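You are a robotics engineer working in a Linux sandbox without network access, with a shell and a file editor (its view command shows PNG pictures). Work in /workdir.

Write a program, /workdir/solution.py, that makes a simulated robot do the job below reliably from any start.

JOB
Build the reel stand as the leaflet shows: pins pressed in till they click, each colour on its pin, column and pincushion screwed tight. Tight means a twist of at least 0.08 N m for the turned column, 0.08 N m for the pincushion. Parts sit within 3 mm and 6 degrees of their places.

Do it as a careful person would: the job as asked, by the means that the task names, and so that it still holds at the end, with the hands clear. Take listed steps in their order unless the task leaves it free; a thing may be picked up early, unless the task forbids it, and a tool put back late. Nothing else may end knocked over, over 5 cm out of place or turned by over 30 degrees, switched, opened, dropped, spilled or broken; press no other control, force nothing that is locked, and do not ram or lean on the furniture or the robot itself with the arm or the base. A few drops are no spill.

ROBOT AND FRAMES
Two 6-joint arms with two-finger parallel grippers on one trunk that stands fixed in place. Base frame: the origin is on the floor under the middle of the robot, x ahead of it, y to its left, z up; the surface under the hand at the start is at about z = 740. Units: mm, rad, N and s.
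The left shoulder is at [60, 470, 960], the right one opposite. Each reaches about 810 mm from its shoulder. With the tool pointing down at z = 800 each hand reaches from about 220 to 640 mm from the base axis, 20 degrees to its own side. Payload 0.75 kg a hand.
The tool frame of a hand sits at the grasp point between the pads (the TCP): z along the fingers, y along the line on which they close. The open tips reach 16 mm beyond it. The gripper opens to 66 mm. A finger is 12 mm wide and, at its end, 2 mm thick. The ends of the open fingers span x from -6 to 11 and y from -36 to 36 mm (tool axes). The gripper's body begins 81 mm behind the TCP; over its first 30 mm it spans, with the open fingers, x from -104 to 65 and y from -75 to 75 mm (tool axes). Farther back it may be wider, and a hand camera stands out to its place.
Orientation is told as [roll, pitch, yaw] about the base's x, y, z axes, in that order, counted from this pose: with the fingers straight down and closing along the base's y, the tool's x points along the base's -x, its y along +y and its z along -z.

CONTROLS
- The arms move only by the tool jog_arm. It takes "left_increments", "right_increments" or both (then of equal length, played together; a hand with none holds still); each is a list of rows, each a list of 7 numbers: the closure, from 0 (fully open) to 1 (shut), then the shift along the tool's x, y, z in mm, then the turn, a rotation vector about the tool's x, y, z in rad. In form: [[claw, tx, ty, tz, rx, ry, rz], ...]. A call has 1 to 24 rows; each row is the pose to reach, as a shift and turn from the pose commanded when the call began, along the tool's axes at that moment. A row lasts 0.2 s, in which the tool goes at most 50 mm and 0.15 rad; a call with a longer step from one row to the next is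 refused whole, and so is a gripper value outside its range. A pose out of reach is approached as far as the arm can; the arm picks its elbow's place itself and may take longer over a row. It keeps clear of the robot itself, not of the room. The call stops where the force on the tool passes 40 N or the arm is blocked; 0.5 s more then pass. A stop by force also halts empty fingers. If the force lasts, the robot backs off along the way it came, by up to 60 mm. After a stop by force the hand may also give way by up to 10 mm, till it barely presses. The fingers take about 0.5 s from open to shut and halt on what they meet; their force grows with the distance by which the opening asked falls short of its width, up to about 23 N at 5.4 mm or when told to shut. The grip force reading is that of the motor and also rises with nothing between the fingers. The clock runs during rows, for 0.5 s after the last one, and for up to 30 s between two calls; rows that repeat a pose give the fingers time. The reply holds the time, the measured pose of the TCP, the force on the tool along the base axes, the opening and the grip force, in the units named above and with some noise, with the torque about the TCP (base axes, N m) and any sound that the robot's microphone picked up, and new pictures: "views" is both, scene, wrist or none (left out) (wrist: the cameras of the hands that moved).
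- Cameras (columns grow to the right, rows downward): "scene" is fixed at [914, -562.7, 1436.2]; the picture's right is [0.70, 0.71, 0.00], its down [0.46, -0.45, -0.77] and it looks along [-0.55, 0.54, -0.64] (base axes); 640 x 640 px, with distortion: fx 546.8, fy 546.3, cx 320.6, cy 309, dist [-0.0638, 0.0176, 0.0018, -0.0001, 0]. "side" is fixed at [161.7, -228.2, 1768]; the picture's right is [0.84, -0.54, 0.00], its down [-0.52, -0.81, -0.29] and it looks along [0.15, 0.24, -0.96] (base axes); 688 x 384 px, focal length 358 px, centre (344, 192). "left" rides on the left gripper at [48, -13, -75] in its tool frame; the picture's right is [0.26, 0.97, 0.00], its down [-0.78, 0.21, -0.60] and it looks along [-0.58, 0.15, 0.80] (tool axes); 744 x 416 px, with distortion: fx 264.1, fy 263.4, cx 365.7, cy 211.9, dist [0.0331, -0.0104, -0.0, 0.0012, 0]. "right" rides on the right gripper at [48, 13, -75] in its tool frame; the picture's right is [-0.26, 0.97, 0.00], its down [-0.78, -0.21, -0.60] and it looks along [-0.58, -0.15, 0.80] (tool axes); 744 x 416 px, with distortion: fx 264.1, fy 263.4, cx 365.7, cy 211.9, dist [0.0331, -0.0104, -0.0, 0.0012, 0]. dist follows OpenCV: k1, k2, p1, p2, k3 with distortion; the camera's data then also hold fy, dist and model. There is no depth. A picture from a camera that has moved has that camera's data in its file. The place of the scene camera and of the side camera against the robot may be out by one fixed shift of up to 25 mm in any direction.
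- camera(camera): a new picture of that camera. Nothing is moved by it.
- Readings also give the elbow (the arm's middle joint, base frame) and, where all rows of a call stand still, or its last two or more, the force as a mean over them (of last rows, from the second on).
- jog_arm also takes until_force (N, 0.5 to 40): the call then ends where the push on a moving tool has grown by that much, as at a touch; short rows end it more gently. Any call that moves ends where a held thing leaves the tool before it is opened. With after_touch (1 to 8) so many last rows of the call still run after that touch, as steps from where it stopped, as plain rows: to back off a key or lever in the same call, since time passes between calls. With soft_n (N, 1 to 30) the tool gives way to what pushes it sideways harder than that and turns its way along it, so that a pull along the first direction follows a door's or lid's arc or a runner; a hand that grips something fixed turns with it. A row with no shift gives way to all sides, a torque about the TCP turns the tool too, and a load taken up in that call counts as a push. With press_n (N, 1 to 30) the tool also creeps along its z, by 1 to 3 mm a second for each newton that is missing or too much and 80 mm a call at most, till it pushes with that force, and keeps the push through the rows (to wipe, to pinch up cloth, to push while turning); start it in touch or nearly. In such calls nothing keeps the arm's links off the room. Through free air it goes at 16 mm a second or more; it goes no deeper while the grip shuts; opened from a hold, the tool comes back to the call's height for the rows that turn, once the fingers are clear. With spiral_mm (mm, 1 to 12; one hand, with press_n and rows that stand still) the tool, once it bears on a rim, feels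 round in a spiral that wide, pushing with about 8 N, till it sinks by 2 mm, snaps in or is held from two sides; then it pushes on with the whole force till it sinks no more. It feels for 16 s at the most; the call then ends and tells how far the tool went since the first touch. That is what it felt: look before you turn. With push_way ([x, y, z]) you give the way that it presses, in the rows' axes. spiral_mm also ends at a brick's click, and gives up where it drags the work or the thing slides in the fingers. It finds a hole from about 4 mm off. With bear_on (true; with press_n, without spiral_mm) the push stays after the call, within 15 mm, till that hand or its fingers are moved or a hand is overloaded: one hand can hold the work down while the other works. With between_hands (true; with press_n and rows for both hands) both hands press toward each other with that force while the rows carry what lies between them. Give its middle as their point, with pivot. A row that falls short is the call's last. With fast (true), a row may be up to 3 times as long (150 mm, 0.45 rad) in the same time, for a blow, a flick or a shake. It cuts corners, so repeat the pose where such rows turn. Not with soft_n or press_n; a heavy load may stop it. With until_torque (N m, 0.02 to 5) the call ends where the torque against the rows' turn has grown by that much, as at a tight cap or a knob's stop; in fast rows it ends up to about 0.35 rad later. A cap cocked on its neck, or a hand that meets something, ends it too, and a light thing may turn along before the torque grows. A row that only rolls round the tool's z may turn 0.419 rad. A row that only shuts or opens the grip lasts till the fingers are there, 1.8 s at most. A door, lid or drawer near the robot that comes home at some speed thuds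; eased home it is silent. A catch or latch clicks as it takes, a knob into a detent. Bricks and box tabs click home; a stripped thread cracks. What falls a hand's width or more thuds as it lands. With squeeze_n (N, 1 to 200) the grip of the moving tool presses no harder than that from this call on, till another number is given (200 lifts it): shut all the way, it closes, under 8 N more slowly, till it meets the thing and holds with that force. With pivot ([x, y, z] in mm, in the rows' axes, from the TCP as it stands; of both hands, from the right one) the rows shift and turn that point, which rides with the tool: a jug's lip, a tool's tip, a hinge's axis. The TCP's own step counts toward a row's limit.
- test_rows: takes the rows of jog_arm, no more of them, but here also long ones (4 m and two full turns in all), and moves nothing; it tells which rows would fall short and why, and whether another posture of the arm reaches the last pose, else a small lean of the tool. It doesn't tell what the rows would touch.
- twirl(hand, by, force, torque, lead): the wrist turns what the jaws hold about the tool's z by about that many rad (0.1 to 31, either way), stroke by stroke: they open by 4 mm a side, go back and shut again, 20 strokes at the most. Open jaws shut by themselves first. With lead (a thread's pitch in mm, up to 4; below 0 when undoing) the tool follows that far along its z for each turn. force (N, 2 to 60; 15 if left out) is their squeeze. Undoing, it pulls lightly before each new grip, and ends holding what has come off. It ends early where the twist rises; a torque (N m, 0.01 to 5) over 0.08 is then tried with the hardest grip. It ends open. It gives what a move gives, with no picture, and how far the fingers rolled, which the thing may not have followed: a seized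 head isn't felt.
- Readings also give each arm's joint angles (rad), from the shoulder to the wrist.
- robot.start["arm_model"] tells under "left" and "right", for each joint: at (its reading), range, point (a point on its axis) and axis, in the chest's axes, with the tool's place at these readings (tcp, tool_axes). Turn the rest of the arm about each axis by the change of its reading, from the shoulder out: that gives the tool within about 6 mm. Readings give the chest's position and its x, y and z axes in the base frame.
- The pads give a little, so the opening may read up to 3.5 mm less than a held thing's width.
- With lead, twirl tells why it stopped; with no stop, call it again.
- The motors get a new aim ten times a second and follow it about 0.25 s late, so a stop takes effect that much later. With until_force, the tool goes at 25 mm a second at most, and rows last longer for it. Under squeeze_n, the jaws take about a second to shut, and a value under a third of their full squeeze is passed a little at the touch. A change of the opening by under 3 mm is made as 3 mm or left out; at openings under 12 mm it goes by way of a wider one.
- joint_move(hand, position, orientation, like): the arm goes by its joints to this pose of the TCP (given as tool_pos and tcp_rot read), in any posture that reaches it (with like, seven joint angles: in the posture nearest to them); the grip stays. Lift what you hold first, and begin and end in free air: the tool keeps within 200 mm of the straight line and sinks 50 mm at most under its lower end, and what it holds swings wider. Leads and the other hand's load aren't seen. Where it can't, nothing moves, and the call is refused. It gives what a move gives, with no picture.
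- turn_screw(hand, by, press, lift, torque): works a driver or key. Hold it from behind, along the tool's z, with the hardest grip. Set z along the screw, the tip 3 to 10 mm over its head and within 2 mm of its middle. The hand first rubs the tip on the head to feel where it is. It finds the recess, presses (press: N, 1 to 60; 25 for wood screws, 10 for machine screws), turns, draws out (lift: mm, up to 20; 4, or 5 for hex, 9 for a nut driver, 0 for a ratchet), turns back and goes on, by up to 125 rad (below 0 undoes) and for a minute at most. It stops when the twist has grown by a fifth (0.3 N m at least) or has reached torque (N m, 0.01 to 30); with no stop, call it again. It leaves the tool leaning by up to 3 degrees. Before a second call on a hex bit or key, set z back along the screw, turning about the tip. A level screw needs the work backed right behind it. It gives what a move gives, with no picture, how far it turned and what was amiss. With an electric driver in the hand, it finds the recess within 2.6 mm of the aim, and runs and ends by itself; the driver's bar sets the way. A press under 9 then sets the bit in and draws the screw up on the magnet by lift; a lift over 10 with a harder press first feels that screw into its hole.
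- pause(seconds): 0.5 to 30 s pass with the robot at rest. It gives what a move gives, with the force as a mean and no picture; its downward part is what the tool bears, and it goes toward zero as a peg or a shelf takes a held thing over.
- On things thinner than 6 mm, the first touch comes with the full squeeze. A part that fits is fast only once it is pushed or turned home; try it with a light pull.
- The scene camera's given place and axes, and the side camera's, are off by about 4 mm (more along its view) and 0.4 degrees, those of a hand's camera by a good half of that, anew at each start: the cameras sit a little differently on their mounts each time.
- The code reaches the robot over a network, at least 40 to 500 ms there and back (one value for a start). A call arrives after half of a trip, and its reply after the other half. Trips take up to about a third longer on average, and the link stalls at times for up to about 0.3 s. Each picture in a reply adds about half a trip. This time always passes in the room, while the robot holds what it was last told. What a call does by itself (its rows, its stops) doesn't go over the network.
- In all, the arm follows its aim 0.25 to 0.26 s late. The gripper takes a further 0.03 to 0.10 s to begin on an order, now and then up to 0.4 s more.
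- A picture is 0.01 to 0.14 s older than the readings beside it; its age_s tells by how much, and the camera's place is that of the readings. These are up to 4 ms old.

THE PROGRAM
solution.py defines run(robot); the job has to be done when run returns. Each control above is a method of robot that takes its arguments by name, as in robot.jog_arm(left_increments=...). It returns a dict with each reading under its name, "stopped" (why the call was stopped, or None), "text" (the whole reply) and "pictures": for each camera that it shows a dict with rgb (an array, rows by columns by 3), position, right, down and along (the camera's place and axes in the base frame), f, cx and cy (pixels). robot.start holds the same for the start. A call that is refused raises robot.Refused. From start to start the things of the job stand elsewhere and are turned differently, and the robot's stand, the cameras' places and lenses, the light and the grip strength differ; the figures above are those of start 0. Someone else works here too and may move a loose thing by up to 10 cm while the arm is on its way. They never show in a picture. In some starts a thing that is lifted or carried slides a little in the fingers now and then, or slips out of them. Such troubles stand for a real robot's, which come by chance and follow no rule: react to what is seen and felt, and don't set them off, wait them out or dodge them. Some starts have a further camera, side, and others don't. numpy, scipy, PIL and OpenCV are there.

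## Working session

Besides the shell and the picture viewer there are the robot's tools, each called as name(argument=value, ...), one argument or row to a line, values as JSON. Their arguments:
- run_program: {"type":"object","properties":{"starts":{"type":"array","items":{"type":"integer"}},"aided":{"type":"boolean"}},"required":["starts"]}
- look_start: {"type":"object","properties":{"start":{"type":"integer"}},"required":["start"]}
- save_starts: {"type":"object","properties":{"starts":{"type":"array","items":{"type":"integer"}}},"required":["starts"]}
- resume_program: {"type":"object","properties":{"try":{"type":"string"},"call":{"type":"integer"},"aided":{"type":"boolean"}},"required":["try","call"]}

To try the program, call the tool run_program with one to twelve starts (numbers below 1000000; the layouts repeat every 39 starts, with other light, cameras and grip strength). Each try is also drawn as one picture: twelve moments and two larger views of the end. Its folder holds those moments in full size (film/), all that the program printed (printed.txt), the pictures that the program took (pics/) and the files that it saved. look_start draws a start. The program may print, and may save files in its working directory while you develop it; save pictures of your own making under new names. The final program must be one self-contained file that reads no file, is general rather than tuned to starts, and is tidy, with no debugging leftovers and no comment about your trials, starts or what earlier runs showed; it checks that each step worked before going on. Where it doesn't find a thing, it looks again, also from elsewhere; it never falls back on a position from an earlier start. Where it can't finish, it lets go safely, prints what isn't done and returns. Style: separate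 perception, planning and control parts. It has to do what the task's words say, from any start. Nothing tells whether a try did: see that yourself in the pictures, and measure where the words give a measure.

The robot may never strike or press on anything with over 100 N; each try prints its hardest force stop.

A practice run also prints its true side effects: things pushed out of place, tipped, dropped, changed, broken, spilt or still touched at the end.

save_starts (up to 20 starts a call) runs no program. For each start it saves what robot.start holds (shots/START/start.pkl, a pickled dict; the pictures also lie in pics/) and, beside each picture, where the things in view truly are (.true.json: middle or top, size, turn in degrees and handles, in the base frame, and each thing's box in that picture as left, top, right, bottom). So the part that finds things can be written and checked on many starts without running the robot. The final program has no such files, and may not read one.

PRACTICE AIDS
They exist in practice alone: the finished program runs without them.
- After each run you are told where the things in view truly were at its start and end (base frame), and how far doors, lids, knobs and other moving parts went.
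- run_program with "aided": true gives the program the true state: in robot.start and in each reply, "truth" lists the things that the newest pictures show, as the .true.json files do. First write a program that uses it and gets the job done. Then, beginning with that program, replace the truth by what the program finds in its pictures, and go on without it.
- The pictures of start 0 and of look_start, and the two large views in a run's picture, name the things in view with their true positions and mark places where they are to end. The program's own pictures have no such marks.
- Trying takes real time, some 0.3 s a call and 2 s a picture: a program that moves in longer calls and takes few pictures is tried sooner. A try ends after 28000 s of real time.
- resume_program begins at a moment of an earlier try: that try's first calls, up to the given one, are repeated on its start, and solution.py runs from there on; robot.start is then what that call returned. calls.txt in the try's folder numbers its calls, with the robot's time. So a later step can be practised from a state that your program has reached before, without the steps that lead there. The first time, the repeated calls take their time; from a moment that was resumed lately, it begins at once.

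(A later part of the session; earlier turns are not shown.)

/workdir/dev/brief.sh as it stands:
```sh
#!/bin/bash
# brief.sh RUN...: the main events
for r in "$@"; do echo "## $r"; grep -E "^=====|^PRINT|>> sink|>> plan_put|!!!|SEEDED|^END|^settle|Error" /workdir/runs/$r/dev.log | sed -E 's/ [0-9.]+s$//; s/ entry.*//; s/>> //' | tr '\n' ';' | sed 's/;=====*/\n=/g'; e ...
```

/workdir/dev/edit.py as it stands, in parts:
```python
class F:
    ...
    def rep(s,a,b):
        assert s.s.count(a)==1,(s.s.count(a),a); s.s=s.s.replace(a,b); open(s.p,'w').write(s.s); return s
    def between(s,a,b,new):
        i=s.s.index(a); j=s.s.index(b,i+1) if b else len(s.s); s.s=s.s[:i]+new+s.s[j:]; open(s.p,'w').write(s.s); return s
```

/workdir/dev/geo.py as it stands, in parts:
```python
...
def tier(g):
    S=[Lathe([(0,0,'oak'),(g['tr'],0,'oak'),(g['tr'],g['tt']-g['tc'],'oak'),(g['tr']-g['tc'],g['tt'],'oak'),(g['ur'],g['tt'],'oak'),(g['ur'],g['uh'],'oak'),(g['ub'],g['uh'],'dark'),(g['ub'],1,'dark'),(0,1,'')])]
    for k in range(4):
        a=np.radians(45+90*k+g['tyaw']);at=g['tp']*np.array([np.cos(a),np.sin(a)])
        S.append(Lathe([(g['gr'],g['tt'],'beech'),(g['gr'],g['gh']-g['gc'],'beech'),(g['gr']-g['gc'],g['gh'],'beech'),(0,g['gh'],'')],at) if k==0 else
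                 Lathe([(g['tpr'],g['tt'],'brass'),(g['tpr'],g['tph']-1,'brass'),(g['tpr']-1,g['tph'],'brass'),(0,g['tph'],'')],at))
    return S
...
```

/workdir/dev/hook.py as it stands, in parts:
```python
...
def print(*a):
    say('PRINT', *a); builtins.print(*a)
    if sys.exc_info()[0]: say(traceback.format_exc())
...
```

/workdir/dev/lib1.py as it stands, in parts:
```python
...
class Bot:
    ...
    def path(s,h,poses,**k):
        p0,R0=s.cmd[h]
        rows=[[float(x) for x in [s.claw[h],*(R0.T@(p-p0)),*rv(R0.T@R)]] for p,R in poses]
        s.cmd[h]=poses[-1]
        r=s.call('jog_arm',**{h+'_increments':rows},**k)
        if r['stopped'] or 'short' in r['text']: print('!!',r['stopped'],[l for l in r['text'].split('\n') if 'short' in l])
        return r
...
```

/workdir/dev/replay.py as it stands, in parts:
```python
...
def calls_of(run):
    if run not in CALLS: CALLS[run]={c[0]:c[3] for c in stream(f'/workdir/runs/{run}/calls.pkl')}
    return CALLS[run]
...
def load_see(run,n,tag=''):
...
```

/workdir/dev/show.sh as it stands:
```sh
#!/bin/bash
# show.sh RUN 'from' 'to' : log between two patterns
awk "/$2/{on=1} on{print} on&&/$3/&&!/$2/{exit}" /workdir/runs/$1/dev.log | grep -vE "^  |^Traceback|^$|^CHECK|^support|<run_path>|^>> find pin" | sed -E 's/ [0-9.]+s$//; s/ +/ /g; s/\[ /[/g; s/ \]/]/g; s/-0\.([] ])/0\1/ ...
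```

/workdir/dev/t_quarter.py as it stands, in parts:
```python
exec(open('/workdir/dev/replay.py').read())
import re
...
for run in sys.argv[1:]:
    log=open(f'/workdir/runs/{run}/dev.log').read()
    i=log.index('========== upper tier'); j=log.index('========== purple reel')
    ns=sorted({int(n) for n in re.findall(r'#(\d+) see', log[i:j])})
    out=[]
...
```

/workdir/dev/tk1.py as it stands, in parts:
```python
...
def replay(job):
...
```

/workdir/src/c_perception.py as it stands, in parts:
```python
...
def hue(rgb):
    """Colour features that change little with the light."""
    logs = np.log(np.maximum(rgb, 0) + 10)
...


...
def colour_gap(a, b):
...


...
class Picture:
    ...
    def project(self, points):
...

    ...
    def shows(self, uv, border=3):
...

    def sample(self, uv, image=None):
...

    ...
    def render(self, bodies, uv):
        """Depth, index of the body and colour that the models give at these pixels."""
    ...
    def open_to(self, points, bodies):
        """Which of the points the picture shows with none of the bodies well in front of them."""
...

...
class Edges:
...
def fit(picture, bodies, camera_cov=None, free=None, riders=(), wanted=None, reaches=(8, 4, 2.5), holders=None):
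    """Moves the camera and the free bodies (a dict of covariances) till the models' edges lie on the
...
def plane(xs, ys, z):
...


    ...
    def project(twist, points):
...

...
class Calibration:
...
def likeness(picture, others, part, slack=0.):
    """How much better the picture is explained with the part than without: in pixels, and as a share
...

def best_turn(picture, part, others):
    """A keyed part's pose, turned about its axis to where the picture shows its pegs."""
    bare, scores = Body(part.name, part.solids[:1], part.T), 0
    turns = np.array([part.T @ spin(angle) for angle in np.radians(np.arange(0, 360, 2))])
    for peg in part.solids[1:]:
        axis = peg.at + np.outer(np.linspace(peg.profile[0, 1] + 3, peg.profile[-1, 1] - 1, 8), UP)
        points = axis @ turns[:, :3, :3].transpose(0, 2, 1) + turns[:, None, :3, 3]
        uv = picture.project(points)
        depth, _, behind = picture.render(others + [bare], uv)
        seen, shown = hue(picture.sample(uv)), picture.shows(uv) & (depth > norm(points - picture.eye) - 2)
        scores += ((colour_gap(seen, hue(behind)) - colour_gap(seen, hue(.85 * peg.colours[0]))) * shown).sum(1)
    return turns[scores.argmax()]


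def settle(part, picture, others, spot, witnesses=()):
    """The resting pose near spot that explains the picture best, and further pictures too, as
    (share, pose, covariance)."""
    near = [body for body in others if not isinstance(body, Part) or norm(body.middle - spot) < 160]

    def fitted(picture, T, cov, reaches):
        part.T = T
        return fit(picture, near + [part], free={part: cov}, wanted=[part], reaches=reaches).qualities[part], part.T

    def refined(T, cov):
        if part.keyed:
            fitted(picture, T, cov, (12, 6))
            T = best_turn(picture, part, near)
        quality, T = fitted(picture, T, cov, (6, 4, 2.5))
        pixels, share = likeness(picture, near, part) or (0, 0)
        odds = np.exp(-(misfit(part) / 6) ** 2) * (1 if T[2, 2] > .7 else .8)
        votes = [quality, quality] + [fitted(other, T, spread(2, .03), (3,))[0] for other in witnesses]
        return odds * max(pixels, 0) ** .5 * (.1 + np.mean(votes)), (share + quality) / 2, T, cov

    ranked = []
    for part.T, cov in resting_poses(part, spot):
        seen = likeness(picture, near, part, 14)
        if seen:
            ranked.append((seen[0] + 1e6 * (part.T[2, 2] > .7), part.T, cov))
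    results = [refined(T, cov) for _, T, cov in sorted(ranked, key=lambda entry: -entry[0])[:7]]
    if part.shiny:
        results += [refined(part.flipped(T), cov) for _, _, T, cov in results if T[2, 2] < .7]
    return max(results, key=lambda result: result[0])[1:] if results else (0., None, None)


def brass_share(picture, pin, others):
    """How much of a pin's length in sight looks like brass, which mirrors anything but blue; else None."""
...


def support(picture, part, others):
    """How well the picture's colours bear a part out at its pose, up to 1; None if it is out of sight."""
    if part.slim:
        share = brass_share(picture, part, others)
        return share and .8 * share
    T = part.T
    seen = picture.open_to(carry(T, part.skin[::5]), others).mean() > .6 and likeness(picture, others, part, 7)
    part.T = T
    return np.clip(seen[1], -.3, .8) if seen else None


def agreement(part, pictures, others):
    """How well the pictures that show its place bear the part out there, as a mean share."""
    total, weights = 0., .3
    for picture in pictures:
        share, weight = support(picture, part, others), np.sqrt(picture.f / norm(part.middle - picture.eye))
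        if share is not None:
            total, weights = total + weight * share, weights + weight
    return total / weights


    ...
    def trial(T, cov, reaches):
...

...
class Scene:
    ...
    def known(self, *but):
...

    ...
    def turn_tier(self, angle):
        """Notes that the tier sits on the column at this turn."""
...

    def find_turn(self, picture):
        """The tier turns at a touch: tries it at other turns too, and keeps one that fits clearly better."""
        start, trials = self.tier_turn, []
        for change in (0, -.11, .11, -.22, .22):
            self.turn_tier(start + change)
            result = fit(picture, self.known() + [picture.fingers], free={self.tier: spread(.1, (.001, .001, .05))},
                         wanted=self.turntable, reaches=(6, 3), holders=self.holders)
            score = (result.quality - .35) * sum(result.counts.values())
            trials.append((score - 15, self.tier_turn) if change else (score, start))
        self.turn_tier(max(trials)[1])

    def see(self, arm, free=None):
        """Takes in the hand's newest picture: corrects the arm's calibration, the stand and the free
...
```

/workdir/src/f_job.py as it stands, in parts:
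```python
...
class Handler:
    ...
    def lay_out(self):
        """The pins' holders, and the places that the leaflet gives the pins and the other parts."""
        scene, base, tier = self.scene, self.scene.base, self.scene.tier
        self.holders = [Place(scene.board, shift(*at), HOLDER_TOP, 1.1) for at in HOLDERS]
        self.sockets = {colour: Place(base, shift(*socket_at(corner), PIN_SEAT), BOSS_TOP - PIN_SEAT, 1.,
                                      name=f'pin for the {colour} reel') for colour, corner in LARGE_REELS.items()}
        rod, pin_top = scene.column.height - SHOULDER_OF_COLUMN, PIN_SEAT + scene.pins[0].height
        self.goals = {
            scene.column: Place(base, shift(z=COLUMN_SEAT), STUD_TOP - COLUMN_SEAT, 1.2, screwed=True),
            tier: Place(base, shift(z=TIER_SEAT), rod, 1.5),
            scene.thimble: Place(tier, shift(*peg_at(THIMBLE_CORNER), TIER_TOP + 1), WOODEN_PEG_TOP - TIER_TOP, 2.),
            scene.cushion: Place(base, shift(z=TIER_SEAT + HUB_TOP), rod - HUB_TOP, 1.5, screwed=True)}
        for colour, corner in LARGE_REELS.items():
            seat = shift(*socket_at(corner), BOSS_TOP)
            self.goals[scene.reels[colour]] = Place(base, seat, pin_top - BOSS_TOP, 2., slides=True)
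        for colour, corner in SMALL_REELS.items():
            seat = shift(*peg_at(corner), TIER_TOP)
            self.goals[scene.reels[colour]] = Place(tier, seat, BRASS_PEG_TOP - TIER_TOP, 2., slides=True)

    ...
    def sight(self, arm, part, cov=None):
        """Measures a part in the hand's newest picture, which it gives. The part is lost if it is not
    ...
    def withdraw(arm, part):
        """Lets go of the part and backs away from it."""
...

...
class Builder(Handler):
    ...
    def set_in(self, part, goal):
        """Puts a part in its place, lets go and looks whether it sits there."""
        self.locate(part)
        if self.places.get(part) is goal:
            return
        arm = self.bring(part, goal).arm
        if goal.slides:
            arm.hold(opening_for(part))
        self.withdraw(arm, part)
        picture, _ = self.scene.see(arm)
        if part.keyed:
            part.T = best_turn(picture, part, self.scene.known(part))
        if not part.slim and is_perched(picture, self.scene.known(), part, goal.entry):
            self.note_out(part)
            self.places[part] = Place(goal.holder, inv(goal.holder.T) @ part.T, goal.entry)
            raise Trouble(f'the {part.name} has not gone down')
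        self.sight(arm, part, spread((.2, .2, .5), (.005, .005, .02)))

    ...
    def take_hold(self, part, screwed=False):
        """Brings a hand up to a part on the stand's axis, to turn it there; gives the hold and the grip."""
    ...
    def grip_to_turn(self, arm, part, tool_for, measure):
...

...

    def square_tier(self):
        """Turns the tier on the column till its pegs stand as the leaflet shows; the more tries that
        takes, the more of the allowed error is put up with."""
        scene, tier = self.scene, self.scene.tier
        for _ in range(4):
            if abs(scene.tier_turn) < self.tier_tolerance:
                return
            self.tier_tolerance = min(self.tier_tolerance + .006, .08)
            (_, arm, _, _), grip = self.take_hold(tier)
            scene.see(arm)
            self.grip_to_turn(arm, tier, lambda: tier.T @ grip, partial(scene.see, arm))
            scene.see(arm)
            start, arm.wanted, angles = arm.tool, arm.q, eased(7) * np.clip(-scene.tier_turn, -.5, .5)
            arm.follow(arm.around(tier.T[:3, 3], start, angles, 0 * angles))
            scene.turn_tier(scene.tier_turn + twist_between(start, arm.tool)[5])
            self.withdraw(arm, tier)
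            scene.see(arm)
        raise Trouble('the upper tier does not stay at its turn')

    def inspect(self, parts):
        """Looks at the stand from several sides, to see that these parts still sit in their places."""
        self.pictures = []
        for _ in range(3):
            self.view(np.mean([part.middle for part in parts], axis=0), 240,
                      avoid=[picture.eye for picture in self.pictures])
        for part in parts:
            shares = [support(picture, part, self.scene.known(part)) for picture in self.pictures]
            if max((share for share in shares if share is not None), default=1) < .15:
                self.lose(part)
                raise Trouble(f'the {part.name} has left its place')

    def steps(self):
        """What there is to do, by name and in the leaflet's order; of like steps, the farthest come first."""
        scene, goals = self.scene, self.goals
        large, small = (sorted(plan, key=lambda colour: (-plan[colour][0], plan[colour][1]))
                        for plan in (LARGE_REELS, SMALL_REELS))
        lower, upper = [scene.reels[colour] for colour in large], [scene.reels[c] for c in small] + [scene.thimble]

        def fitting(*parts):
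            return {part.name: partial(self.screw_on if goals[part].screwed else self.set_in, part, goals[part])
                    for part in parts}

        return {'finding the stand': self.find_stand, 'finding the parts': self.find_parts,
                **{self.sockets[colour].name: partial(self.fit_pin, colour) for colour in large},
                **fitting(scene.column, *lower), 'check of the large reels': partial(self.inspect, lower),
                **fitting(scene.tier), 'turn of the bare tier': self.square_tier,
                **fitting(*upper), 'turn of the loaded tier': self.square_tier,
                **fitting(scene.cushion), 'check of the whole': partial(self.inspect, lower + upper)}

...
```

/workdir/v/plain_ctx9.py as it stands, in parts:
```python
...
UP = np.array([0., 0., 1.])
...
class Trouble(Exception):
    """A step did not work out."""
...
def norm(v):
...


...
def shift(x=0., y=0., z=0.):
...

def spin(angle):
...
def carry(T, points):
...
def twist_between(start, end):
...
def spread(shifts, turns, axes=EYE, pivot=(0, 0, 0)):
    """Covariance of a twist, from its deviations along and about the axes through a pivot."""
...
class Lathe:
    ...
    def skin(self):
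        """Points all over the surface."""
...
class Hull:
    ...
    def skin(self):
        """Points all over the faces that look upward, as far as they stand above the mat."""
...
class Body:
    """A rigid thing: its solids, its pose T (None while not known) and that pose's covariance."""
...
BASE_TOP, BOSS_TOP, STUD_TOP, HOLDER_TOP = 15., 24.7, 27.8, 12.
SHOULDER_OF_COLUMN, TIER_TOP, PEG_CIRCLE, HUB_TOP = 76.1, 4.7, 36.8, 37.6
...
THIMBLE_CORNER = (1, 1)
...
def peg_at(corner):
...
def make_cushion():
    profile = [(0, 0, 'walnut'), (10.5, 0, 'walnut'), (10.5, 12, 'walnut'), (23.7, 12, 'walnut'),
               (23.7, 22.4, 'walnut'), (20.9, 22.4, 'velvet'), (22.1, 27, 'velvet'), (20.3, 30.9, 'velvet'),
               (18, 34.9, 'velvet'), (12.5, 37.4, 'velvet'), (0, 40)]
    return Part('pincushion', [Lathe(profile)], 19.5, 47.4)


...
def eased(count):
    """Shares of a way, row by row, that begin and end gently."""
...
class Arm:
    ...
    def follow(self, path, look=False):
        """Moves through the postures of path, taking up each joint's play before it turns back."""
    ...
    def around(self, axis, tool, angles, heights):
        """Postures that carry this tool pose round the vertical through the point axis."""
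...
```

```bash
cd /workdir; cat > dev/t_thim.py <<'P'
exec(open('/workdir/dev/replay.py').read())
import re
for run in sys.argv[1:]:
    log=open(f'/workdir/runs/{run}/dev.log').read()
    def span(a,b):
        i=log.index('========== '+a); j=min(log.index('========== '+x,i+5) for x in b if '========== '+x in log[i+5:])
        return sorted({int(n) for n in re.findall(r'#(\d+) see', log[i:j])})
    for label,ns in (('neg',span('orange reel',['thimble'])),('pos',span('check of the whole',['thimble','taking'])+span('pincushion',['check of the whole'])[4:40:9])):
        out=[]
        for n in ns:
            sc,arm,free=load_see(run,n)
            p,r=sc.see(arm,free); t=sc.thimble
            if label=='neg': t.T=sc.tier.T@shift(*peg_at(THIMBLE_CORNER),TIER_TOP+1)
            others=sc.known(t); s=support(p,t,others)
            if s is None: continue
            T=t.T; r=fit(p,others+[t],free={t:spread((.5,.5,.2),.01)},wanted=[t],reaches=(3,)); t.T=T
            top=carry(T,plane(np.arange(-3,4,1.5),np.arange(-3,4,1.5),t.height).reshape(-1,3)); h=hue(p.sample(p.project(top)[None])[0])
            out.append(f'{s:.2f}/{r.qualities[t]:.2f}({r.counts[t]:.0f})/{np.median(norm(h[:,:2])):.2f}')
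        print(run[-3:],label,' '.join(out),flush=True)
P
(python dev/t_thim.py 021_start{199,216,233,200,212} > /tmp/q1.txt 2>&1 &); python dev/t_thim.py 021_start{221,202,203,215,207,198} > /tmp/q2.txt 2>&1; sleep 3; cat /tmp/q1.txt /tmp/q2.txt
```

```text
199 neg -0.30/0.05(63)/0.21 -0.30/0.04(53)/0.24 -0.30/0.07(52)/0.24 -0.30/0.10(49)/0.25
199 pos 0.31/0.44(27)/0.10 0.19/0.42(38)/0.05
216 neg -0.30/0.09(61)/0.32 -0.30/0.05(69)/0.31 -0.30/0.16(47)/0.30 -0.30/0.03(42)/0.15 -0.30/0.02(40)/0.20 -0.30/0.09(51)/0.31
216 pos 0.51/0.50(48)/0.05 0.38/0.30(45)/0.14 0.42/0.57(64)/0.11
233 neg -0.30/0.05(64)/0.21 -0.30/0.08(65)/0.22 -0.30/0.11(54)/0.23 -0.30/0.05(49)/0.10
233 pos 0.30/0.45(26)/0.10 0.09/0.42(31)/0.05 0.20/0.55(52)/0.19 0.28/0.61(52)/0.24
200 neg -0.30/0.10(67)/0.38 -0.30/0.06(74)/0.30 -0.30/0.08(58)/0.32 -0.29/0.05(30)/0.20 -0.30/0.06(29)/0.29
200 pos 0.09/0.44(39)/0.13 0.07/0.53(41)/0.07
212 neg -0.30/0.07(64)/0.29 -0.30/0.07(62)/0.32 -0.30/0.13(54)/0.28 -0.24/0.16(17)/0.21 -0.30/0.10(27)/0.23 -0.30/0.04(34)/0.21 -0.30/0.05(52)/0.25
212 pos 0.57/0.45(45)/0.05 0.34/0.16(43)/0.10 0.15/0.38(66)/0.10 0.20/0.43(68)/0.10
221 neg -0.30/0.03(57)/0.21 -0.30/0.04(52)/0.23 -0.26/0.06(50)/0.21 -0.30/0.23(13)/0.18 -0.30/0.01(26)/0.23 0.22/0.01(54)/0.37 0.15/0.02(50)/0.35 0.21/0.00(37)/0.35
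221 pos 0.27/0.46(27)/0.08 0.20/0.27(35)/0.07
202 neg -0.04/0.06(38)/0.17 -0.30/0.05(29)/0.19 -0.30/0.05(50)/0.26
202 pos 0.13/0.45(39)/0.13 0.12/0.69(40)/0.06
203 neg -0.09/0.05(37)/0.46 -0.28/0.07(28)/0.11
203 pos 0.53/0.47(46)/0.05 0.19/0.40(19)/0.25 0.48/0.35(38)/0.04
215 neg -0.30/0.07(65)/0.31 -0.30/0.03(67)/0.31 -0.30/0.14(55)/0.32 -0.24/0.04(32)/0.19 -0.29/0.15(32)/0.22 -0.30/0.07(35)/0.18 -0.29/0.00(36)/0.19 -0.30/0.04(27)/0.20 -0.28/0.03(34)/0.20 -0.29/0.09(40)/0.22 -0.30/0.15(36)/0.24 -0.30/0.06(42)/0.17 -0.30/0.12(51)/0.31
215 pos 0.58/0.40(47)/0.04 0.32/0.23(43)/0.12 0.54/0.58(60)/0.10
207 neg -0.01/0.10(49)/0.23 -0.28/0.04(29)/0.27 -0.30/0.03(45)/0.25 -0.30/0.02(39)/0.21 -0.30/0.05(43)/0.25 -0.30/0.03(40)/0.20 -0.30/0.08(44)/0.24
207 pos 0.14/0.51(34)/0.16 0.07/0.44(38)/0.06
198 neg -0.25/0.08(39)/0.17 -0.30/0.14(59)/0.31 -0.30/0.13(58)/0.31 -0.30/0.19(45)/0.29 -0.30/0.12(50)/0.24
198 pos 0.12/0.49(39)/0.12 0.13/0.49(40)/0.07
```

```bash
cd /workdir; python - <<'P'
exec(open('dev/edit.py').read())
F('c_perception.py').between('def best_turn(','def settle(','''def best_turn(picture, part, others):
    """A keyed part's pose, turned about its axis to where the picture shows its pegs: their colours tell
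    where they stand, and their outlines which is which."""
    start, bare, scores = part.T, Body(part.name, part.solids[:1], part.T), 0
    turns = np.array([start @ spin(angle) for angle in np.radians(np.arange(0, 360, 2))])
    for peg in part.solids[1:]:
        axis = peg.at + np.outer(np.linspace(peg.profile[0, 1] + 3, peg.profile[-1, 1] - 1, 8), UP)
        points = axis @ turns[:, :3, :3].transpose(0, 2, 1) + turns[:, None, :3, 3]
        uv = picture.project(points)
        depth, _, behind = picture.render(others + [bare], uv)
        seen, shown = hue(picture.sample(uv)), picture.shows(uv) & (depth > norm(points - picture.eye) - 2)
        scores += ((colour_gap(seen, hue(behind)) - colour_gap(seen, hue(.85 * peg.colours[0]))) * shown).sum(1)
    trials = []
    for i in (scores.argmax() + np.arange(4) * len(turns) // 4) % len(turns):
        part.T = turns[i]
        result = fit(picture, others + [part], free={part: spread(.1, (.001, .001, .05))}, wanted=[part], reaches=(3,))
        trials.append(((result.qualities[part] - .35) * result.counts[part] + 5 * scores[i], part.T))
    part.T = start
    return max(trials, key=lambda trial: trial[0])[1]


''').between('def support(','def agreement(','''def support(picture, part, others):
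    """How well the picture's colours bear a part out at its pose, up to 1; None if it is out of sight.
    On the stand a shiny part mirrors the wood round it, so there its outline counts as well."""
    if part.slim:
        share = brass_share(picture, part, others)
        return share and .8 * share
    T, outline = part.T, 0
    if part.shiny and T[2, 3] > BOSS_TOP:
        play = spread((.5, .5, .2), .01)
        outline = fit(picture, others + [part], free={part: play}, wanted=[part], reaches=(3,)).qualities[part] - .1
        part.T = T
    seen = picture.open_to(carry(T, part.skin[::5]), others).mean() > .6 and likeness(picture, others, part, 7)
    part.T = T
    return np.clip(seen[1] + outline, -.3, .8) if seen else None


''').rep('''        start, trials = self.tier_turn, []
        for change in (0, -.11, .11, -.22, .22):
''','''        start, changes, trials = self.tier_turn, [0, -.11, .11, -.22, .22], []
        if self.turntable == [self.tier]:
            changes.append(twist_between(self.tier.T, best_turn(picture, self.tier, self.known(self.tier)))[5])
        for change in changes:
''')
F('f_job.py').rep('''        if part.keyed:
            part.T = best_turn(picture, part, self.scene.known(part))
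        if not part.slim and is_perched''','''        if not part.slim and is_perched''').between('    def square_tier(self):','    def inspect(','''    def square_tier(self):
        """Turns the tier on the column till its pegs stand as the leaflet shows, making up for what the
        last turn fell short by. The more tries that takes, the more of the allowed error is put up with."""
        scene, tier, shortfall = self.scene, self.scene.tier, 0.
        for _ in range(4):
            if abs(scene.tier_turn) < self.tier_tolerance:
                return
            self.tier_tolerance = min(self.tier_tolerance + .005, .07)
            (_, arm, _, _), grip = self.take_hold(tier)
            scene.see(arm)
            self.grip_to_turn(arm, tier, lambda: tier.T @ grip, partial(scene.see, arm))
            scene.see(arm)
            start, arm.wanted, angles = arm.tool, arm.q, eased(7) * np.clip(-scene.tier_turn - shortfall, -.5, .5)
            arm.follow(arm.around(tier.T[:3, 3], start, angles, 0 * angles))
            scene.turn_tier(scene.tier_turn + twist_between(start, arm.tool)[5])
            self.withdraw(arm, tier)
            scene.see(arm)
            shortfall = shortfall + .8 * scene.tier_turn if abs(scene.tier_turn) < .15 else 0.
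        if abs(scene.tier_turn) > self.tier_tolerance:
            raise Trouble('the upper tier does not stay at its turn')

''')
P
for s in 199 200 207 197 198 212; do echo "## $s"; grep -B9 -A22 -E "^PRINT (yellow|blue|pincushion|upper)" runs/021_start$s/dev.log | grep -vE "^  |^Traceback|^$|^CHECK|<run_path>" | sed -E 's/ [0-9.]+s$//; s/ +/ /g; s/\[ /[/g; s/ \]/]/g; s/tool\[[^]]*\] base\[[^]]*\]//' | cut -c1-170; done
```

```text
## 199
settle upper tier 0.68
#379 see r q0.66 n311  | upper tier q0.61 n272 d[0. -0. 0.] [0. -0. 0.] z0.5 err[0.3 0.1 0.3] tilt 0/0 yaw 178/88
#380 t988 approach r err[1. 1.5 1.6] F[0 1 2] open35.9
#380 see r q0.66 n295  | upper tier q0.59 n249 d[0. -0.1 0.1] [-0.1 0.1 0.] z0.5 err[0.4 0.1 0.3] tilt 0/0 yaw 178/88
#381 t990 approach r err[-0.2 -0.7 -0.1] F[0 0 1] open35.9
#381 see r q0.65 n291  | upper tier q0.59 n247 d[-0.1 -0.1 -0.1] [-0. 0.1 -0.] z0.4 err[0.3 -0. 0.2] tilt 0/0 yaw 178/88
#382 see r q0.40 n277  | upper tier q0.29 n234 d[0.1 0. 0.] [0.2 -0.3 -0.1] z0.5 err[-0.2 -0.6 0.3] tilt 0/0 yaw 178/82
#383 t993 pick r err[-2.7 -0.8 -2.9] F[0 1 -3] open19.5
#384 jog_arm !!! stopped in row 7 (right hand): the held thing left the tool; the commanded pose is now the measured one None
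PRINT upper tier: the right arm was stopped: stopped in row 7 (right hand): the held thing left the tool; the commanded pose is now the measured one
## 200
#351 see r q0.89 n369 
#351 see r q0.90 n374  | green reel q0.93 n129 d[-0.3 -0.2 0.8] [-0.2 0.1 0.4] z25.3 err[-0.2 0.8 -0.7] tilt 0/0 yaw -46/159
========== yellow reel t887 cpu101
>> plan yellow reel cost 3.6 left pitch 40 to [-45.74 -45.23 24.46]
#352 t894 travel r err[1.6 0.7 1.] F[3 1 2] open47.5
#353 t899 travel l err[-1.4 0.6 -2.5] F[-4 6 1] open47.5
#353 see l q1.00 n194 
settle yellow reel -0.40
PRINT yellow reel: the yellow reel is not where it was
========== yellow reel t899 cpu103
#355 t903 retreat l err[-0.3 3.2 -3.3] F[2 -1 -2] open47.5
#357 t909 travel l err[1.2 -1.6 -0.8] F[5 -3 -1] open65.9
#357 see l q0.94 n458 
#358 t914 travel l err[-1.2 0.8 -2.2] F[-6 3 0] open65.9
#358 see l q0.97 n442 
search yellow reel 0.36
## 207
========== yellow reel t793 cpu93
>> plan yellow reel cost 2.7 left pitch 25 to [-45.25 -45.9 24.68]
#287 t800 travel l err[-0.6 -2.7 -0.1] F[2 -2 -1] open47.4
#287 see l q1.00 n116 
settle yellow reel 0.84
#287 see l q0.98 n278  | yellow reel q0.96 n162 d[-0. -0.1 0.2] [0.1 -0. 0.] z0.1 err[0. -0. 0.] tilt 0/0 yaw -0/78
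#288 t803 approach l err[-2.4 -2.5 0.5] F[-2 1 2] open47.4
#288 see l q0.29 n317  | yellow reel q0.00 n218 d[0.1 0. 0.] [0. 0. 0.] z0.1 err[68.1 40. 0.1] tilt 0/0 yaw -0/128
support yellow reel -0.3
PRINT yellow reel: the yellow reel is not where it was
## 197
#234 see r q0.72 n593  | column q0.57 n157 d[-0. -0. -0.1] [0. 0. -0.1] z16.3 err[-0.2 0.3 -0.2] tilt 0/0 yaw 0/59
#236 t621 withdraw r err[-1.7 -1.1 -4.] F[-1 0 -3] open38.6
========== blue reel t621 cpu86
>> plan blue reel cost 4.2 left pitch 5 to [-140. 250. 0.]
#238 t632 travel r err[-0.1 1. 0.7] F[3 0 2] open38.6
#239 t636 travel l err[-1.1 2.7 -2.1] F[-4 3 1] open47.5
#239 see l q0.93 n126 
settle blue reel -0.44
PRINT blue reel: the blue reel is not where it was
========== blue reel t636 cpu88
#241 t641 retreat l err[-1.1 1.6 -2.7] F[0 1 -2] open47.5
#243 t644 travel l err[1.8 0.5 0.2] F[4 -2 -1] open65.5
#243 see l q0.99 n366 
#244 t649 travel l err[-0.8 3. -2.5] F[-4 5 -1] open65.5
#244 see l q1.00 n152 
search blue reel 0.47
## 198
#256 t680 screw_on r err[1. -1.2 -1.3] F[7 5 -2] open38.6
#256 see r q0.75 n630  | column q0.59 n173 d[-0.1 -0.1 -0.2] [0.1 0. -0.1] z16.3 err[0.3 0.1 -0.2] tilt 0/0 yaw 0/45
#258 t684 withdraw r err[-0.5 -1.1 -2.5] F[0 0 -2] open38.6
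========== blue reel t684 cpu92
>> plan blue reel cost 3.0 right pitch 30 to [44.27 -45.61 24.43]
#260 t693 travel r err[1.2 -1. 0.8] F[0 -1 1] open47.6
#260 see r q0.80 n331 
settle blue reel -0.11
PRINT blue reel: the blue reel is not where it was
========== blue reel t693 cpu94
#262 t697 retreat r err[0.6 -0.3 0.6] F[5 6 -2] open47.6
#264 t701 travel r err[-0.9 -1.2 -2.2] F[-5 -5 -1] open65.8
#264 see r q0.87 n737 
#265 t706 travel r err[0.6 1.4 0.7] F[3 1 1] open65.8
#266 t710 travel l err[-0.5 1.5 -2.1] F[-4 4 1] open65.5
#266 see l q0.92 n630 
## 212
#520 see r q0.78 n548  | thimble q0.65 n52 d[0.4 -0.1 0.5] [-0. 0.2 -0.1] z98.7 err[0.3 2.6 0.7] tilt 0/0 yaw -63/134 | tier-2.7 -3/-93
========== turn of the loaded tier t1297 cpu166
========== pincushion t1297 cpu166
>> plan pincushion cost 2.8 right pitch -0 to [0.6 0.73 130.07]
#521 t1306 travel r err[0.6 3.8 2.4] F[-1 0 1] open60.8
#521 see r q0.89 n600  | tier-2.7 -3/-93
settle pincushion -0.43
PRINT pincushion: the pincushion is not where it was
========== pincushion t1306 cpu169
#523 t1310 retreat r err[-2. -1.1 -1.8] F[-1 0 -3] open60.8
#525 t1314 travel r err[0.5 0.1 0.] F[2 2 -2] open65.9
#525 see r q0.85 n774  | tier-2.3 -3/-93
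#526 t1320 travel r err[-1.5 -0.6 -1.3] F[-3 -2 0] open65.9
#526 see r q0.77 n341  | tier-2.3 -2/-93
search pincushion 0.39
>> find pincushion [-134.51 47.15 20.] err[0.5 0.1 0.] tilt 0/0 yaw 0/119
```

```bash
cd /workdir; dev/show.sh 021_start199 '#382 see' '>> sink upper' | head -60; python - <<'P'
import pickle,sys
sys.path.insert(0,'/workdir/dev')
exec(open('/workdir/dev/replay.py').read())
c=calls_of('021_start199')
for n in (382,383,384,385):
    r=c[n]; print(n,r['right_opening'],r['right_grasp_force'],[ (t['centre'],t['tilt'],t['yaw']) for t in (r['truth']['things'] if isinstance(r.get('truth'),dict) else r.get('truth') or []) if 'tier' in t['name']])
P
```

```text
#382 see r q0.40 n277 tool[-0.1 -0.2 -0.4] base[-0.6 -0.2] | upper tier q0.29 n234 d[0.1 0 0] [0.2 -0.3 -0.1] z0.5 err[-0.2 -0.6 0.3] tilt 0/0 yaw 178/82
#383 t993 pick r err[-2.7 -0.8 -2.9] F[0 1 -3] open19.5
#384 jog_arm !!! stopped in row 7 (right hand): the held thing left the tool; the commanded pose is now the measured one None
PRINT upper tier: the right arm was stopped: stopped in row 7 (right hand): the held thing left the tool; the commanded pose is now the measured one
========== upper tier t995 cpu113
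#386 t999 retreat r err[2.4 0.4 1.9] F[0 0 -2] open14.1
#388 t1004 travel r err[0.3 0.3 -0.2] F[2 0 -1] open65.9
#388 see r q0.74 n177 tool[0.1 0.1 0] base[-0.8 -0.5]
#389 t1008 travel r err[-0.3 -0.6 -2.] F[-3 1 0] open65.9
#389 see r q0.78 n271 tool[0.1 0.2 -0.1] base[-0.4 -0.5]
search upper tier 0.55
>> find upper tier [-173.14 -342.1 19.1] err[-0.1 -0.1 0.1] tilt 0/0 yaw 169/80
>> plan upper tier cost 3.7 right pitch -15 to [-0.41 -0.47 92.38]
#391 t1016 travel r err[0.5 1.2 -1.1] F[3 2 -1] open35.9
#391 see r q0.95 n33 tool[0.1 -0.3 0.2] base[-0.4 -0.5]
settle upper tier 0.58
#391 see r q0.50 n226 tool[0 0 0] base[-0.4 -0.5] | upper tier q0.43 n193 d[0 0 0] [0 0 0] z0.3 err[0 0 0.1] tilt 0/0 yaw 170/80
#392 t1019 approach r err[1.3 0.9 0.7] F[0 0 1] open35.9
#392 see r q0.43 n238 tool[0.1 0 0.1] base[-0.4 -0.5] | upper tier q0.36 n213 d[-0.2 -0.1 0] [-0.1 0.2 -0.1] z0.3 err[-0.1 -0.1 0.1] tilt 0/0 yaw 169/80
#393 see r q0.42 n227 tool[0.2 0.2 -0.1] base[-0.4 -0.5] | upper tier q0.32 n194 d[-0.1 0.2 0] [0 0.5 2.6] z0.3 err[0 0.6 0.1] tilt 0/0 yaw 172/83
#394 t1022 pick r err[-1.8 -0.2 -2.9] F[-1 -1 -3] open19.7
#395 t1024 pick r err[-2.1 -0.5 -2.7] F[0 1 -3] open19.7
#395 see r q1.00 n20 tool[-0.1 -0.2 0] base[-0.4 -0.5] | held err[-0.3 -0.2 0.5] tilt 1/0 yaw 172/84
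>> plan_put cost 1.2 pitch -14 arc 0
#397 t1033 travel r err[-2. 0.6 -2.1] F[-4 -3 0] open19.5
#397 see r q0.98 n110 tool[0.1 -0.3 -0.5] base[-0.8 -0.4] | held err[0.5 -0.2 5.4] tilt 1/2 yaw 0/-85
REFIT track_load upper tier d[-0.5 -0.8 -5.7] [-0.8 0.4 0] err[0.1 -0.7 -0.2] tilt 1/2 yaw 0/-85
#398 t1035 approach r err[-0.9 0.1 -1.] F[8 5 0] open19.5
#398 see r q0.99 n121 tool[-0.1 0.2 -0.1] base[-0.8 -0.4] | held err[0.2 -0.2 0] tilt 0/1 yaw 0/-85
#399 t1038 approach r err[1.4 0.5 8.5] F[5 3 0] open19.5
#400 t1040 approach r err[0.4 -0.7 -1.5] F[8 5 0] open19.5
#401 t1042 approach r err[1.1 0.4 -1.5] F[8 6 2] open19.5
>> line_up miss[1.12 0.43 48.44] offset[0 0]
#402 t1044 sink r err[0.4 -0.9 -8.3] F[6 5 0] open19.5
#403 t1046 sink r err[0.3 -0.9 -8.] F[7 5 0] open19.5
#404 t1048 sink r err[0.1 -0.8 -7.1] F[5 3 1] open19.5
#405 t1050 sink r err[0 -1.1 -7.8] F[4 2 1] open19.5
#406 t1052 sink r err[-0.2 -0.8 -4.1] F[2 2 1] open19.5
#407 t1053 sink r err[-0.3 -0.8 -2.8] F[2 2 1] open19.5
#408 t1055 sink r err[-0.2 -0.8 -2.5] F[1 1 1] open19.5
#409 t1056 sink r err[-0.3 -0.9 -1.3] F[0 0 2] open19.5
#410 t1058 sink r err[0.1 -0.5 1.7] F[-1 -3 5] open19.5
>> sink upper tier miss[-0.22 -0.75 -0.71] entry 46.9
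382 19.5 32.7 [([371.0, -431.0, 765.0], 0, 82.0)]
383 19.5 33.3 [([368.0, -432.0, 768.0], 1, 82.0)]
384 0.0 25.7 [([370.0, -432.0, 765.0], 0, 80.0)]
385 14.1 0.1 [([370.0, -432.0, 765.0], 0, 80.0)]
```

```bash
cd /workdir; for s in 199 216 233 200 212 221 202 203 215 207 198; do dev/brief.sh 021_start$s | sed -E 's/plan_put cost ([0-9.]+) pitch (-?[0-9]+) arc [0-9]+/P\2/g; s/ cpu[0-9]+//; s/settle [a-z ]+ (-?[0-9.]+)/s\1/g; s/sink [a-z0-9 ]+ miss\[ *-?[0-9.]+ +-?[0-9.]+ +(-?[0-9.]+) *\]/z\1/g; s/#[0-9]+ jog_arm !!! None //g; s/pin for the //; s/ reel//; s/PRINT.*//' | tr '\n' ' ' | cut -c1-1500; echo; done
```

```text
## 021_start199 ========== finding the stand t0 = finding the parts t5 = blue t95;P30;z10.29;z9.15;z1.4;P20;z1.31;snap = green t231;P30;z9.6;z1.25;P30;z0.99;snap;pop;snap = yellow t353;P30;z1.55;P15;z1.43;snap = red t457;P30;z2.3;snap = column t522;s0.66;P20;z4.21 = blue t792;s0.71;P20;pop;z45.86;snap = green t826;s0.78;P50;z43.75 = yellow t867;s0.74;P15;z45.15 = red t905;s0.79;P35;z45.82 = check of the larges t949 = upper tier t975;s0.68;#384 jog_arm !!! stopped in row 7 (right hand): the held thing left the tool; the commanded pose is now the measured one None; = upper tier t995;s0.58;P-14;z-0.71 = turn of the bare tier t1062 = orange t1082;s0.82;P20;z14.3 = purple t1114;s0.79;P11;z17.99 = pink t1145;s0.80;P21;z14.49 = thimble t1181;s0.60;P25;z-0.21 = turn of the loaded tier t1223 = pincushion t1241;s0.50;P25;z4.83 = check of the whole t1550 = taking the hands away t1565; 

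## 021_start216 ========== finding the stand t0 = finding the parts t5 = blue t45;P15;z0.95;snap = green t138;P25;z1.21;snap = yellow t200;P35;z9.19;z10.01;z1.31;snap = red t313;P35;z9.97;z1.51;snap = column t413;s0.70;P5;z4.12 = blue t680;s0.76;P5;z45.15 = green t725;s0.84;P5;z44.9 = yellow t765;s0.52;P29;z45.4 = red t810;s0.79;P15;z44.28 = check of the larges t848 = upper tier t868;s0.73;P5;z0.03 = turn of the bare tier t923; = turn of the bare tier t992 = orange t1017;s0.82;P1;z17.14 = purple t1054;s0.75;P-10;z17.69 = pink t1092;s0.78;P-5;z16.35 = thimble t1134;s0.43;P-4;z-1.36 = turn of the loaded tier t1181 = pincushion t1181;s0.63;P6;z4.26 = check of the whole t1464 = taking the hands away t1487; 

## 021_start233 ========== finding the stand t0 = finding the parts t4 = blue t36;P15;z9.59;z10.39;z9.93;z1.48;P15;z0.86;snap = green t198;P30;z1.16;snap = yellow t267;P30;z1.11;snap = red t331;P15;z10.04;z10.04;z1.15;snap = column t407;s0.70;P25;z11.29;z3.82 = blue t693;s0.78;P5;z-0.11;s0.77;P15;z43.88 = green t766;s0.73;P30;z45.73 = yellow t809;s0.83;P5;z44.96 = red t850;s0.82;P16;z43.64 = check of the larges t889 = upper tier t909;s0.66;P20;z0.19 = turn of the bare tier t956 = orange t956;s0.81;P20;z14.96 = purple t992;s0.58;P66;z17.3 = pink t1030;s0.80;P21;z15.62 = thimble t1071;s0.50;P-0;z3.42;s0.61;P65;z-0.9 = turn of the loaded tier t1157 = pincushion t1184;s0.47;P25;z5.07 = check of the whole t1480 = taking the hands away t1494; 

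## 021_start200 ========== finding the stand t0 = finding the parts t4 = blue t37;P20;z9.53;z10.64;z9.83;z1.48;P5;z1.02;snap = green t223;P35;z0.75;snap = yellow t301;P20;z10.35;z9.9;z1.51;P5;z10.45;z1.45;snap = red t452;P20;z9.52;z1.28;snap = column t532;s0.53;P0;z4.13 = blue t773;s0.74;P5;z0.23;s0.77;P10;pop;z42.81;snap = green t852;s0.77;P24;z45.37 = yellow t887;s-0.40; = yellow t899;s0.81;P40;pop;snap;pop;z44.18 = yellow t952;snap = red t975;s0.79;P25;z44.78 = check of the larges t1020 = upper tier t1042;s0.71;P10;z0.14 = turn of the bare tier t1083 = orange t1098;s0.82;P10;z17.14 = purple t1138;s0.77;P5;z16.42 = pink t1172;s0.63;P-24;z16.89 = thimble t1206;s0.69;P-1;z0.65;s0.62;P60;z-1.06 = turn of the loaded tier t1297 = pincushion t1297;s0.46;P25;z4.45 = check of the whole t1602; = thimble t1618; = thimble t1631 = check of the whole t1651; = thimble t1672;s0.21; = thimble t1695 = check of the whole t1711; = thimble t1732; = thimble t1745 = check of the whole t1765; = thimble t1785; = taking the hands away t1799; 

## 021_start212 ========== finding the stand t0 = finding the parts t4 = blue t37;P20;z0.59;snap = green t141;P30;z9.64;z9.6;z8.82;z9.57;z9.58;z9.9;z9.32;z1.18;snap = yellow t317;P40;z1.07;snap = red t388;P45;z9.7;z9.72;z1.17;snap = column t490;s0.62;P4;z4.43 = blue t737;s0.71;P4;pop;z43.68 = blue t777;snap = green t793;s0.70;P15;z45.35 = yellow t833;s0.82;P35;z45.18 = red t876;s0.78;P25;z44.65 = check of the larges t907 = upper tier t926;s0.76;P5;z35.78;z35.51;z35.41;z-0.36 = turn of the bare tier t1029; = turn of the bare tier t1089 = orange t1094;s0.85;P1;z17.47 = purple t1127;s0.79;P5;z17.83 = pink t1160;s0.74;P5;z14.3 = thimble t1205;s0.61;P-0;z1.09;s0.46;P-36;z3.34 = turn of the loaded tier t1297 = pincushion t1297;s-0.43; = pincushion t1306;s0.54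;P0;z4.17 = check of the whole t1585 = taking the hands away t1605; 

## 021_start221 ========== finding the stand t0 = finding the parts t5 = blue t36;P30;z1.57;P20;z0.66;snap = green t185;P30;z9.77;z1.24;P30;z1.31;snap;pop;snap = yellow t304;P30;z1.64;P15;z8.38;z9.37;z10.73;z2.29;snap = red t455;P30;z1.47;snap = column t536;s0.70;P25;z3.61 = blue t827;s0.72;P30;z45.67 = green t870;s0.74;P45;pop;z43.12;snap = yellow t912;s0.85;P5;z44.87 = red t954;s0.76;P30;z44.25 = check of the larges t1001 = upper tier t1028;s0.71;P20;z0.36 = turn of the bare tier t1077 = orange t1096;s0.83;P21;z16.49 = purple t1131;s0.76;P11;z17.72 = pink t1168;s0.66;P60;z17.09 = thimble t1213;s0.36;P25;z0.2 = turn of the loaded tier t1266 = pincushion t1266;s0.39;P30;z4.6 = check of the whole t1598 = taking the hands away t1613; 

## 021_start202 ========== finding the stand t0 = finding the parts t4 = blue t39;P20;z2.01;P5;z1.37;snap = green t174;P35;z8.76;z0.94;snap = yellow t263;P40;z9.48;z9.56;z1.41;snap = red t382;P20;z1.02;snap = column t450;s0.55;P0;z3.7 = blue t698;s0.75;P10;z45.05 = green t736;s0.77;P35;z44.96 = yellow t777;s0.80;P40;pop;z44.03;snap = red t820;s0.76;P25;z44.13 = check of the larges t856 = upper tier t879;s0.62;P10;z0.07 = turn of the bare tier t931 = orange t931;s0.60;P66;z16.45 = purple t976;s0.77;P5;z17.26 = pink t1014;s0.79;P11;z17. = thimble t1056;s0.61;P30;z12.87;z0.5 = turn of the loaded tier t1118 = pincushion t1137;s0.49;P20;z5.07 = check of the whole t1494; = thimble t1511 = check of the whole t1593; = thimble t1611; = thimble t1678; = thimble t1694; = thimble t1777;s-0.44; = thimble t1812; = thimble t1881; = taking the hands away t1963; 

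## 021_start203 ========== finding the stand t0 = finding the parts t4 = blue t36;P35;z0.97;snap;pop;snap = green t126;P20;z0.69;snap = yellow t184;P20;z8.27;z0.69;snap = red t256;P5;z0.95;snap = column t309;s0.72;P30;z3.86 = blue t605;s0.81;P25;pop;z43.33;snap = green t650;s0.86;P20;z45.13 = yellow t688;s0.76;P20;z44.23 = red t725;s0.80;P5;z45.89 = check of the larges t761 = upper tier t777;s0.70;P30;z-0.38 = turn of the bare tier t827 = orange t853;s0.53;P66;z17.32 = purple t893;s0.76;P15;z17.75 = pink t926;s0.77;P25;z17.23 = thimble t963;s0.50;P30;z0.81 = turn of the loaded tier t1007 = pincushion t1007;s0.45;P30;z3.99 = check of the whole t1326 = taking the hands away t1341; 

## 021_start215 ========== finding the stand t0 = finding the parts t5 = blue t47;P20;z1.13;snap = green t143;P35;z9.74;z0.96;snap = yellow t230;P25;z1.38;P5;z9.31;z0.78;snap = red t385;P25;z9.12;z1.02;snap = column t492;s0.59;P5;z4.41 = blue t771;s0.75;P5;z45.12 = green t812;s0.80;P40;pop;z42.27;snap = yellow t868;s0.83;P30;z44.57 = red t926;s0.78;P15;z47.56;z45.24 = check of the larges t982 = upper tier t1002;s0.67;P5;z47.05;z35.95;z0.02 = turn of the bare tier t1088 = orange t1109;s0.85;P0;z17.33 = purple t1160;s0.75;P-5;z19.6;z18.95;z17.61 = pink t1232;s0.77;P1;z16.88 = thimble t1273;s0.52;P10;z0.2 = turn of the loaded tier t1320 = pincushion t1342;s0.60;P5;z4.41 = check of the whole t1651 = taking the hands away t1673; 

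## 021_start207 ========== finding the stand t0 = finding the parts t5 = blue t42;P35;z1.14;snap = green t142;P20;z1.34;snap = yellow t211;P20;z2.84;snap = red t284;P5;z10.1;z9.99;z2.85;snap = column t377;s0.67;P10;z4.32 = blue t685;s0.80;P35;z48.27;pop;z43.26;snap = green t752;s0.84;P20;pop;z44.38;snap = yellow t793;s0.84; = yellow t803;s0.82;P25;z45.35 = red t852;s0.80;P5;z45.49 = check of the larges t893 = upper tier t906;s0.66;P15;z36.3;z0.52 = turn of the bare tier t987 = orange t1005;s0.83;P16;z17.66 = purple t1042;s0.78;P5;z17.16 = pink t1082;s0.79;P15;z19.04;z17.53 = thimble t1142;s0.52;P20;z0.49 = turn of the loaded tier t1190 = pincushion t1210;s0.41;P25;z4.18 = check of the whole t1551; = thimble t1568; = thimble t1584 = check of the whole t1608 = taking the hands away t1635; 

## 021_start198 ========== finding the stand t0 = finding the parts t4 = blue t37;P20;z1.35;P5;z1.61;snap = green t159;P35;z8.96;z1.03;snap = yellow t240;P20;z9.53;z1.53;P5;z10.79;z4.16;snap = red t374;P20;z9.51;z1.54;snap = column t447;s0.54;P0;z4.2 = blue t684;s-0.11; = blue t693;s0.76;P5;z-0.15;s0.75;P10;z45.89 = green t782;s0.60;P40;pop;z41.89;snap = yellow t828;s0.83;P39;z45.2 = red t866;s0.73;P25;pop;snap;z42.86 = check of the larges t902 = upper tier t923;s0.70;P10;z0.86 = turn of the bare tier t970; = turn of the bare tier t1029 = orange t1064;s0.60;P66;z18.05 = purple t1102;s0.72;P-30;z17.84 = pink t1138;s0.78;P10;z16.55 = thimble t1181;s0.54;P15;z0.73 = turn of the loaded tier t1224 = pincushion t1224;s0.41;P20;z4.5 = check of the whole t1516; = thimble t1533;s-0.30; = thimble t1562 = check of the whole t1578 = taking the hands away t1601; 
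```

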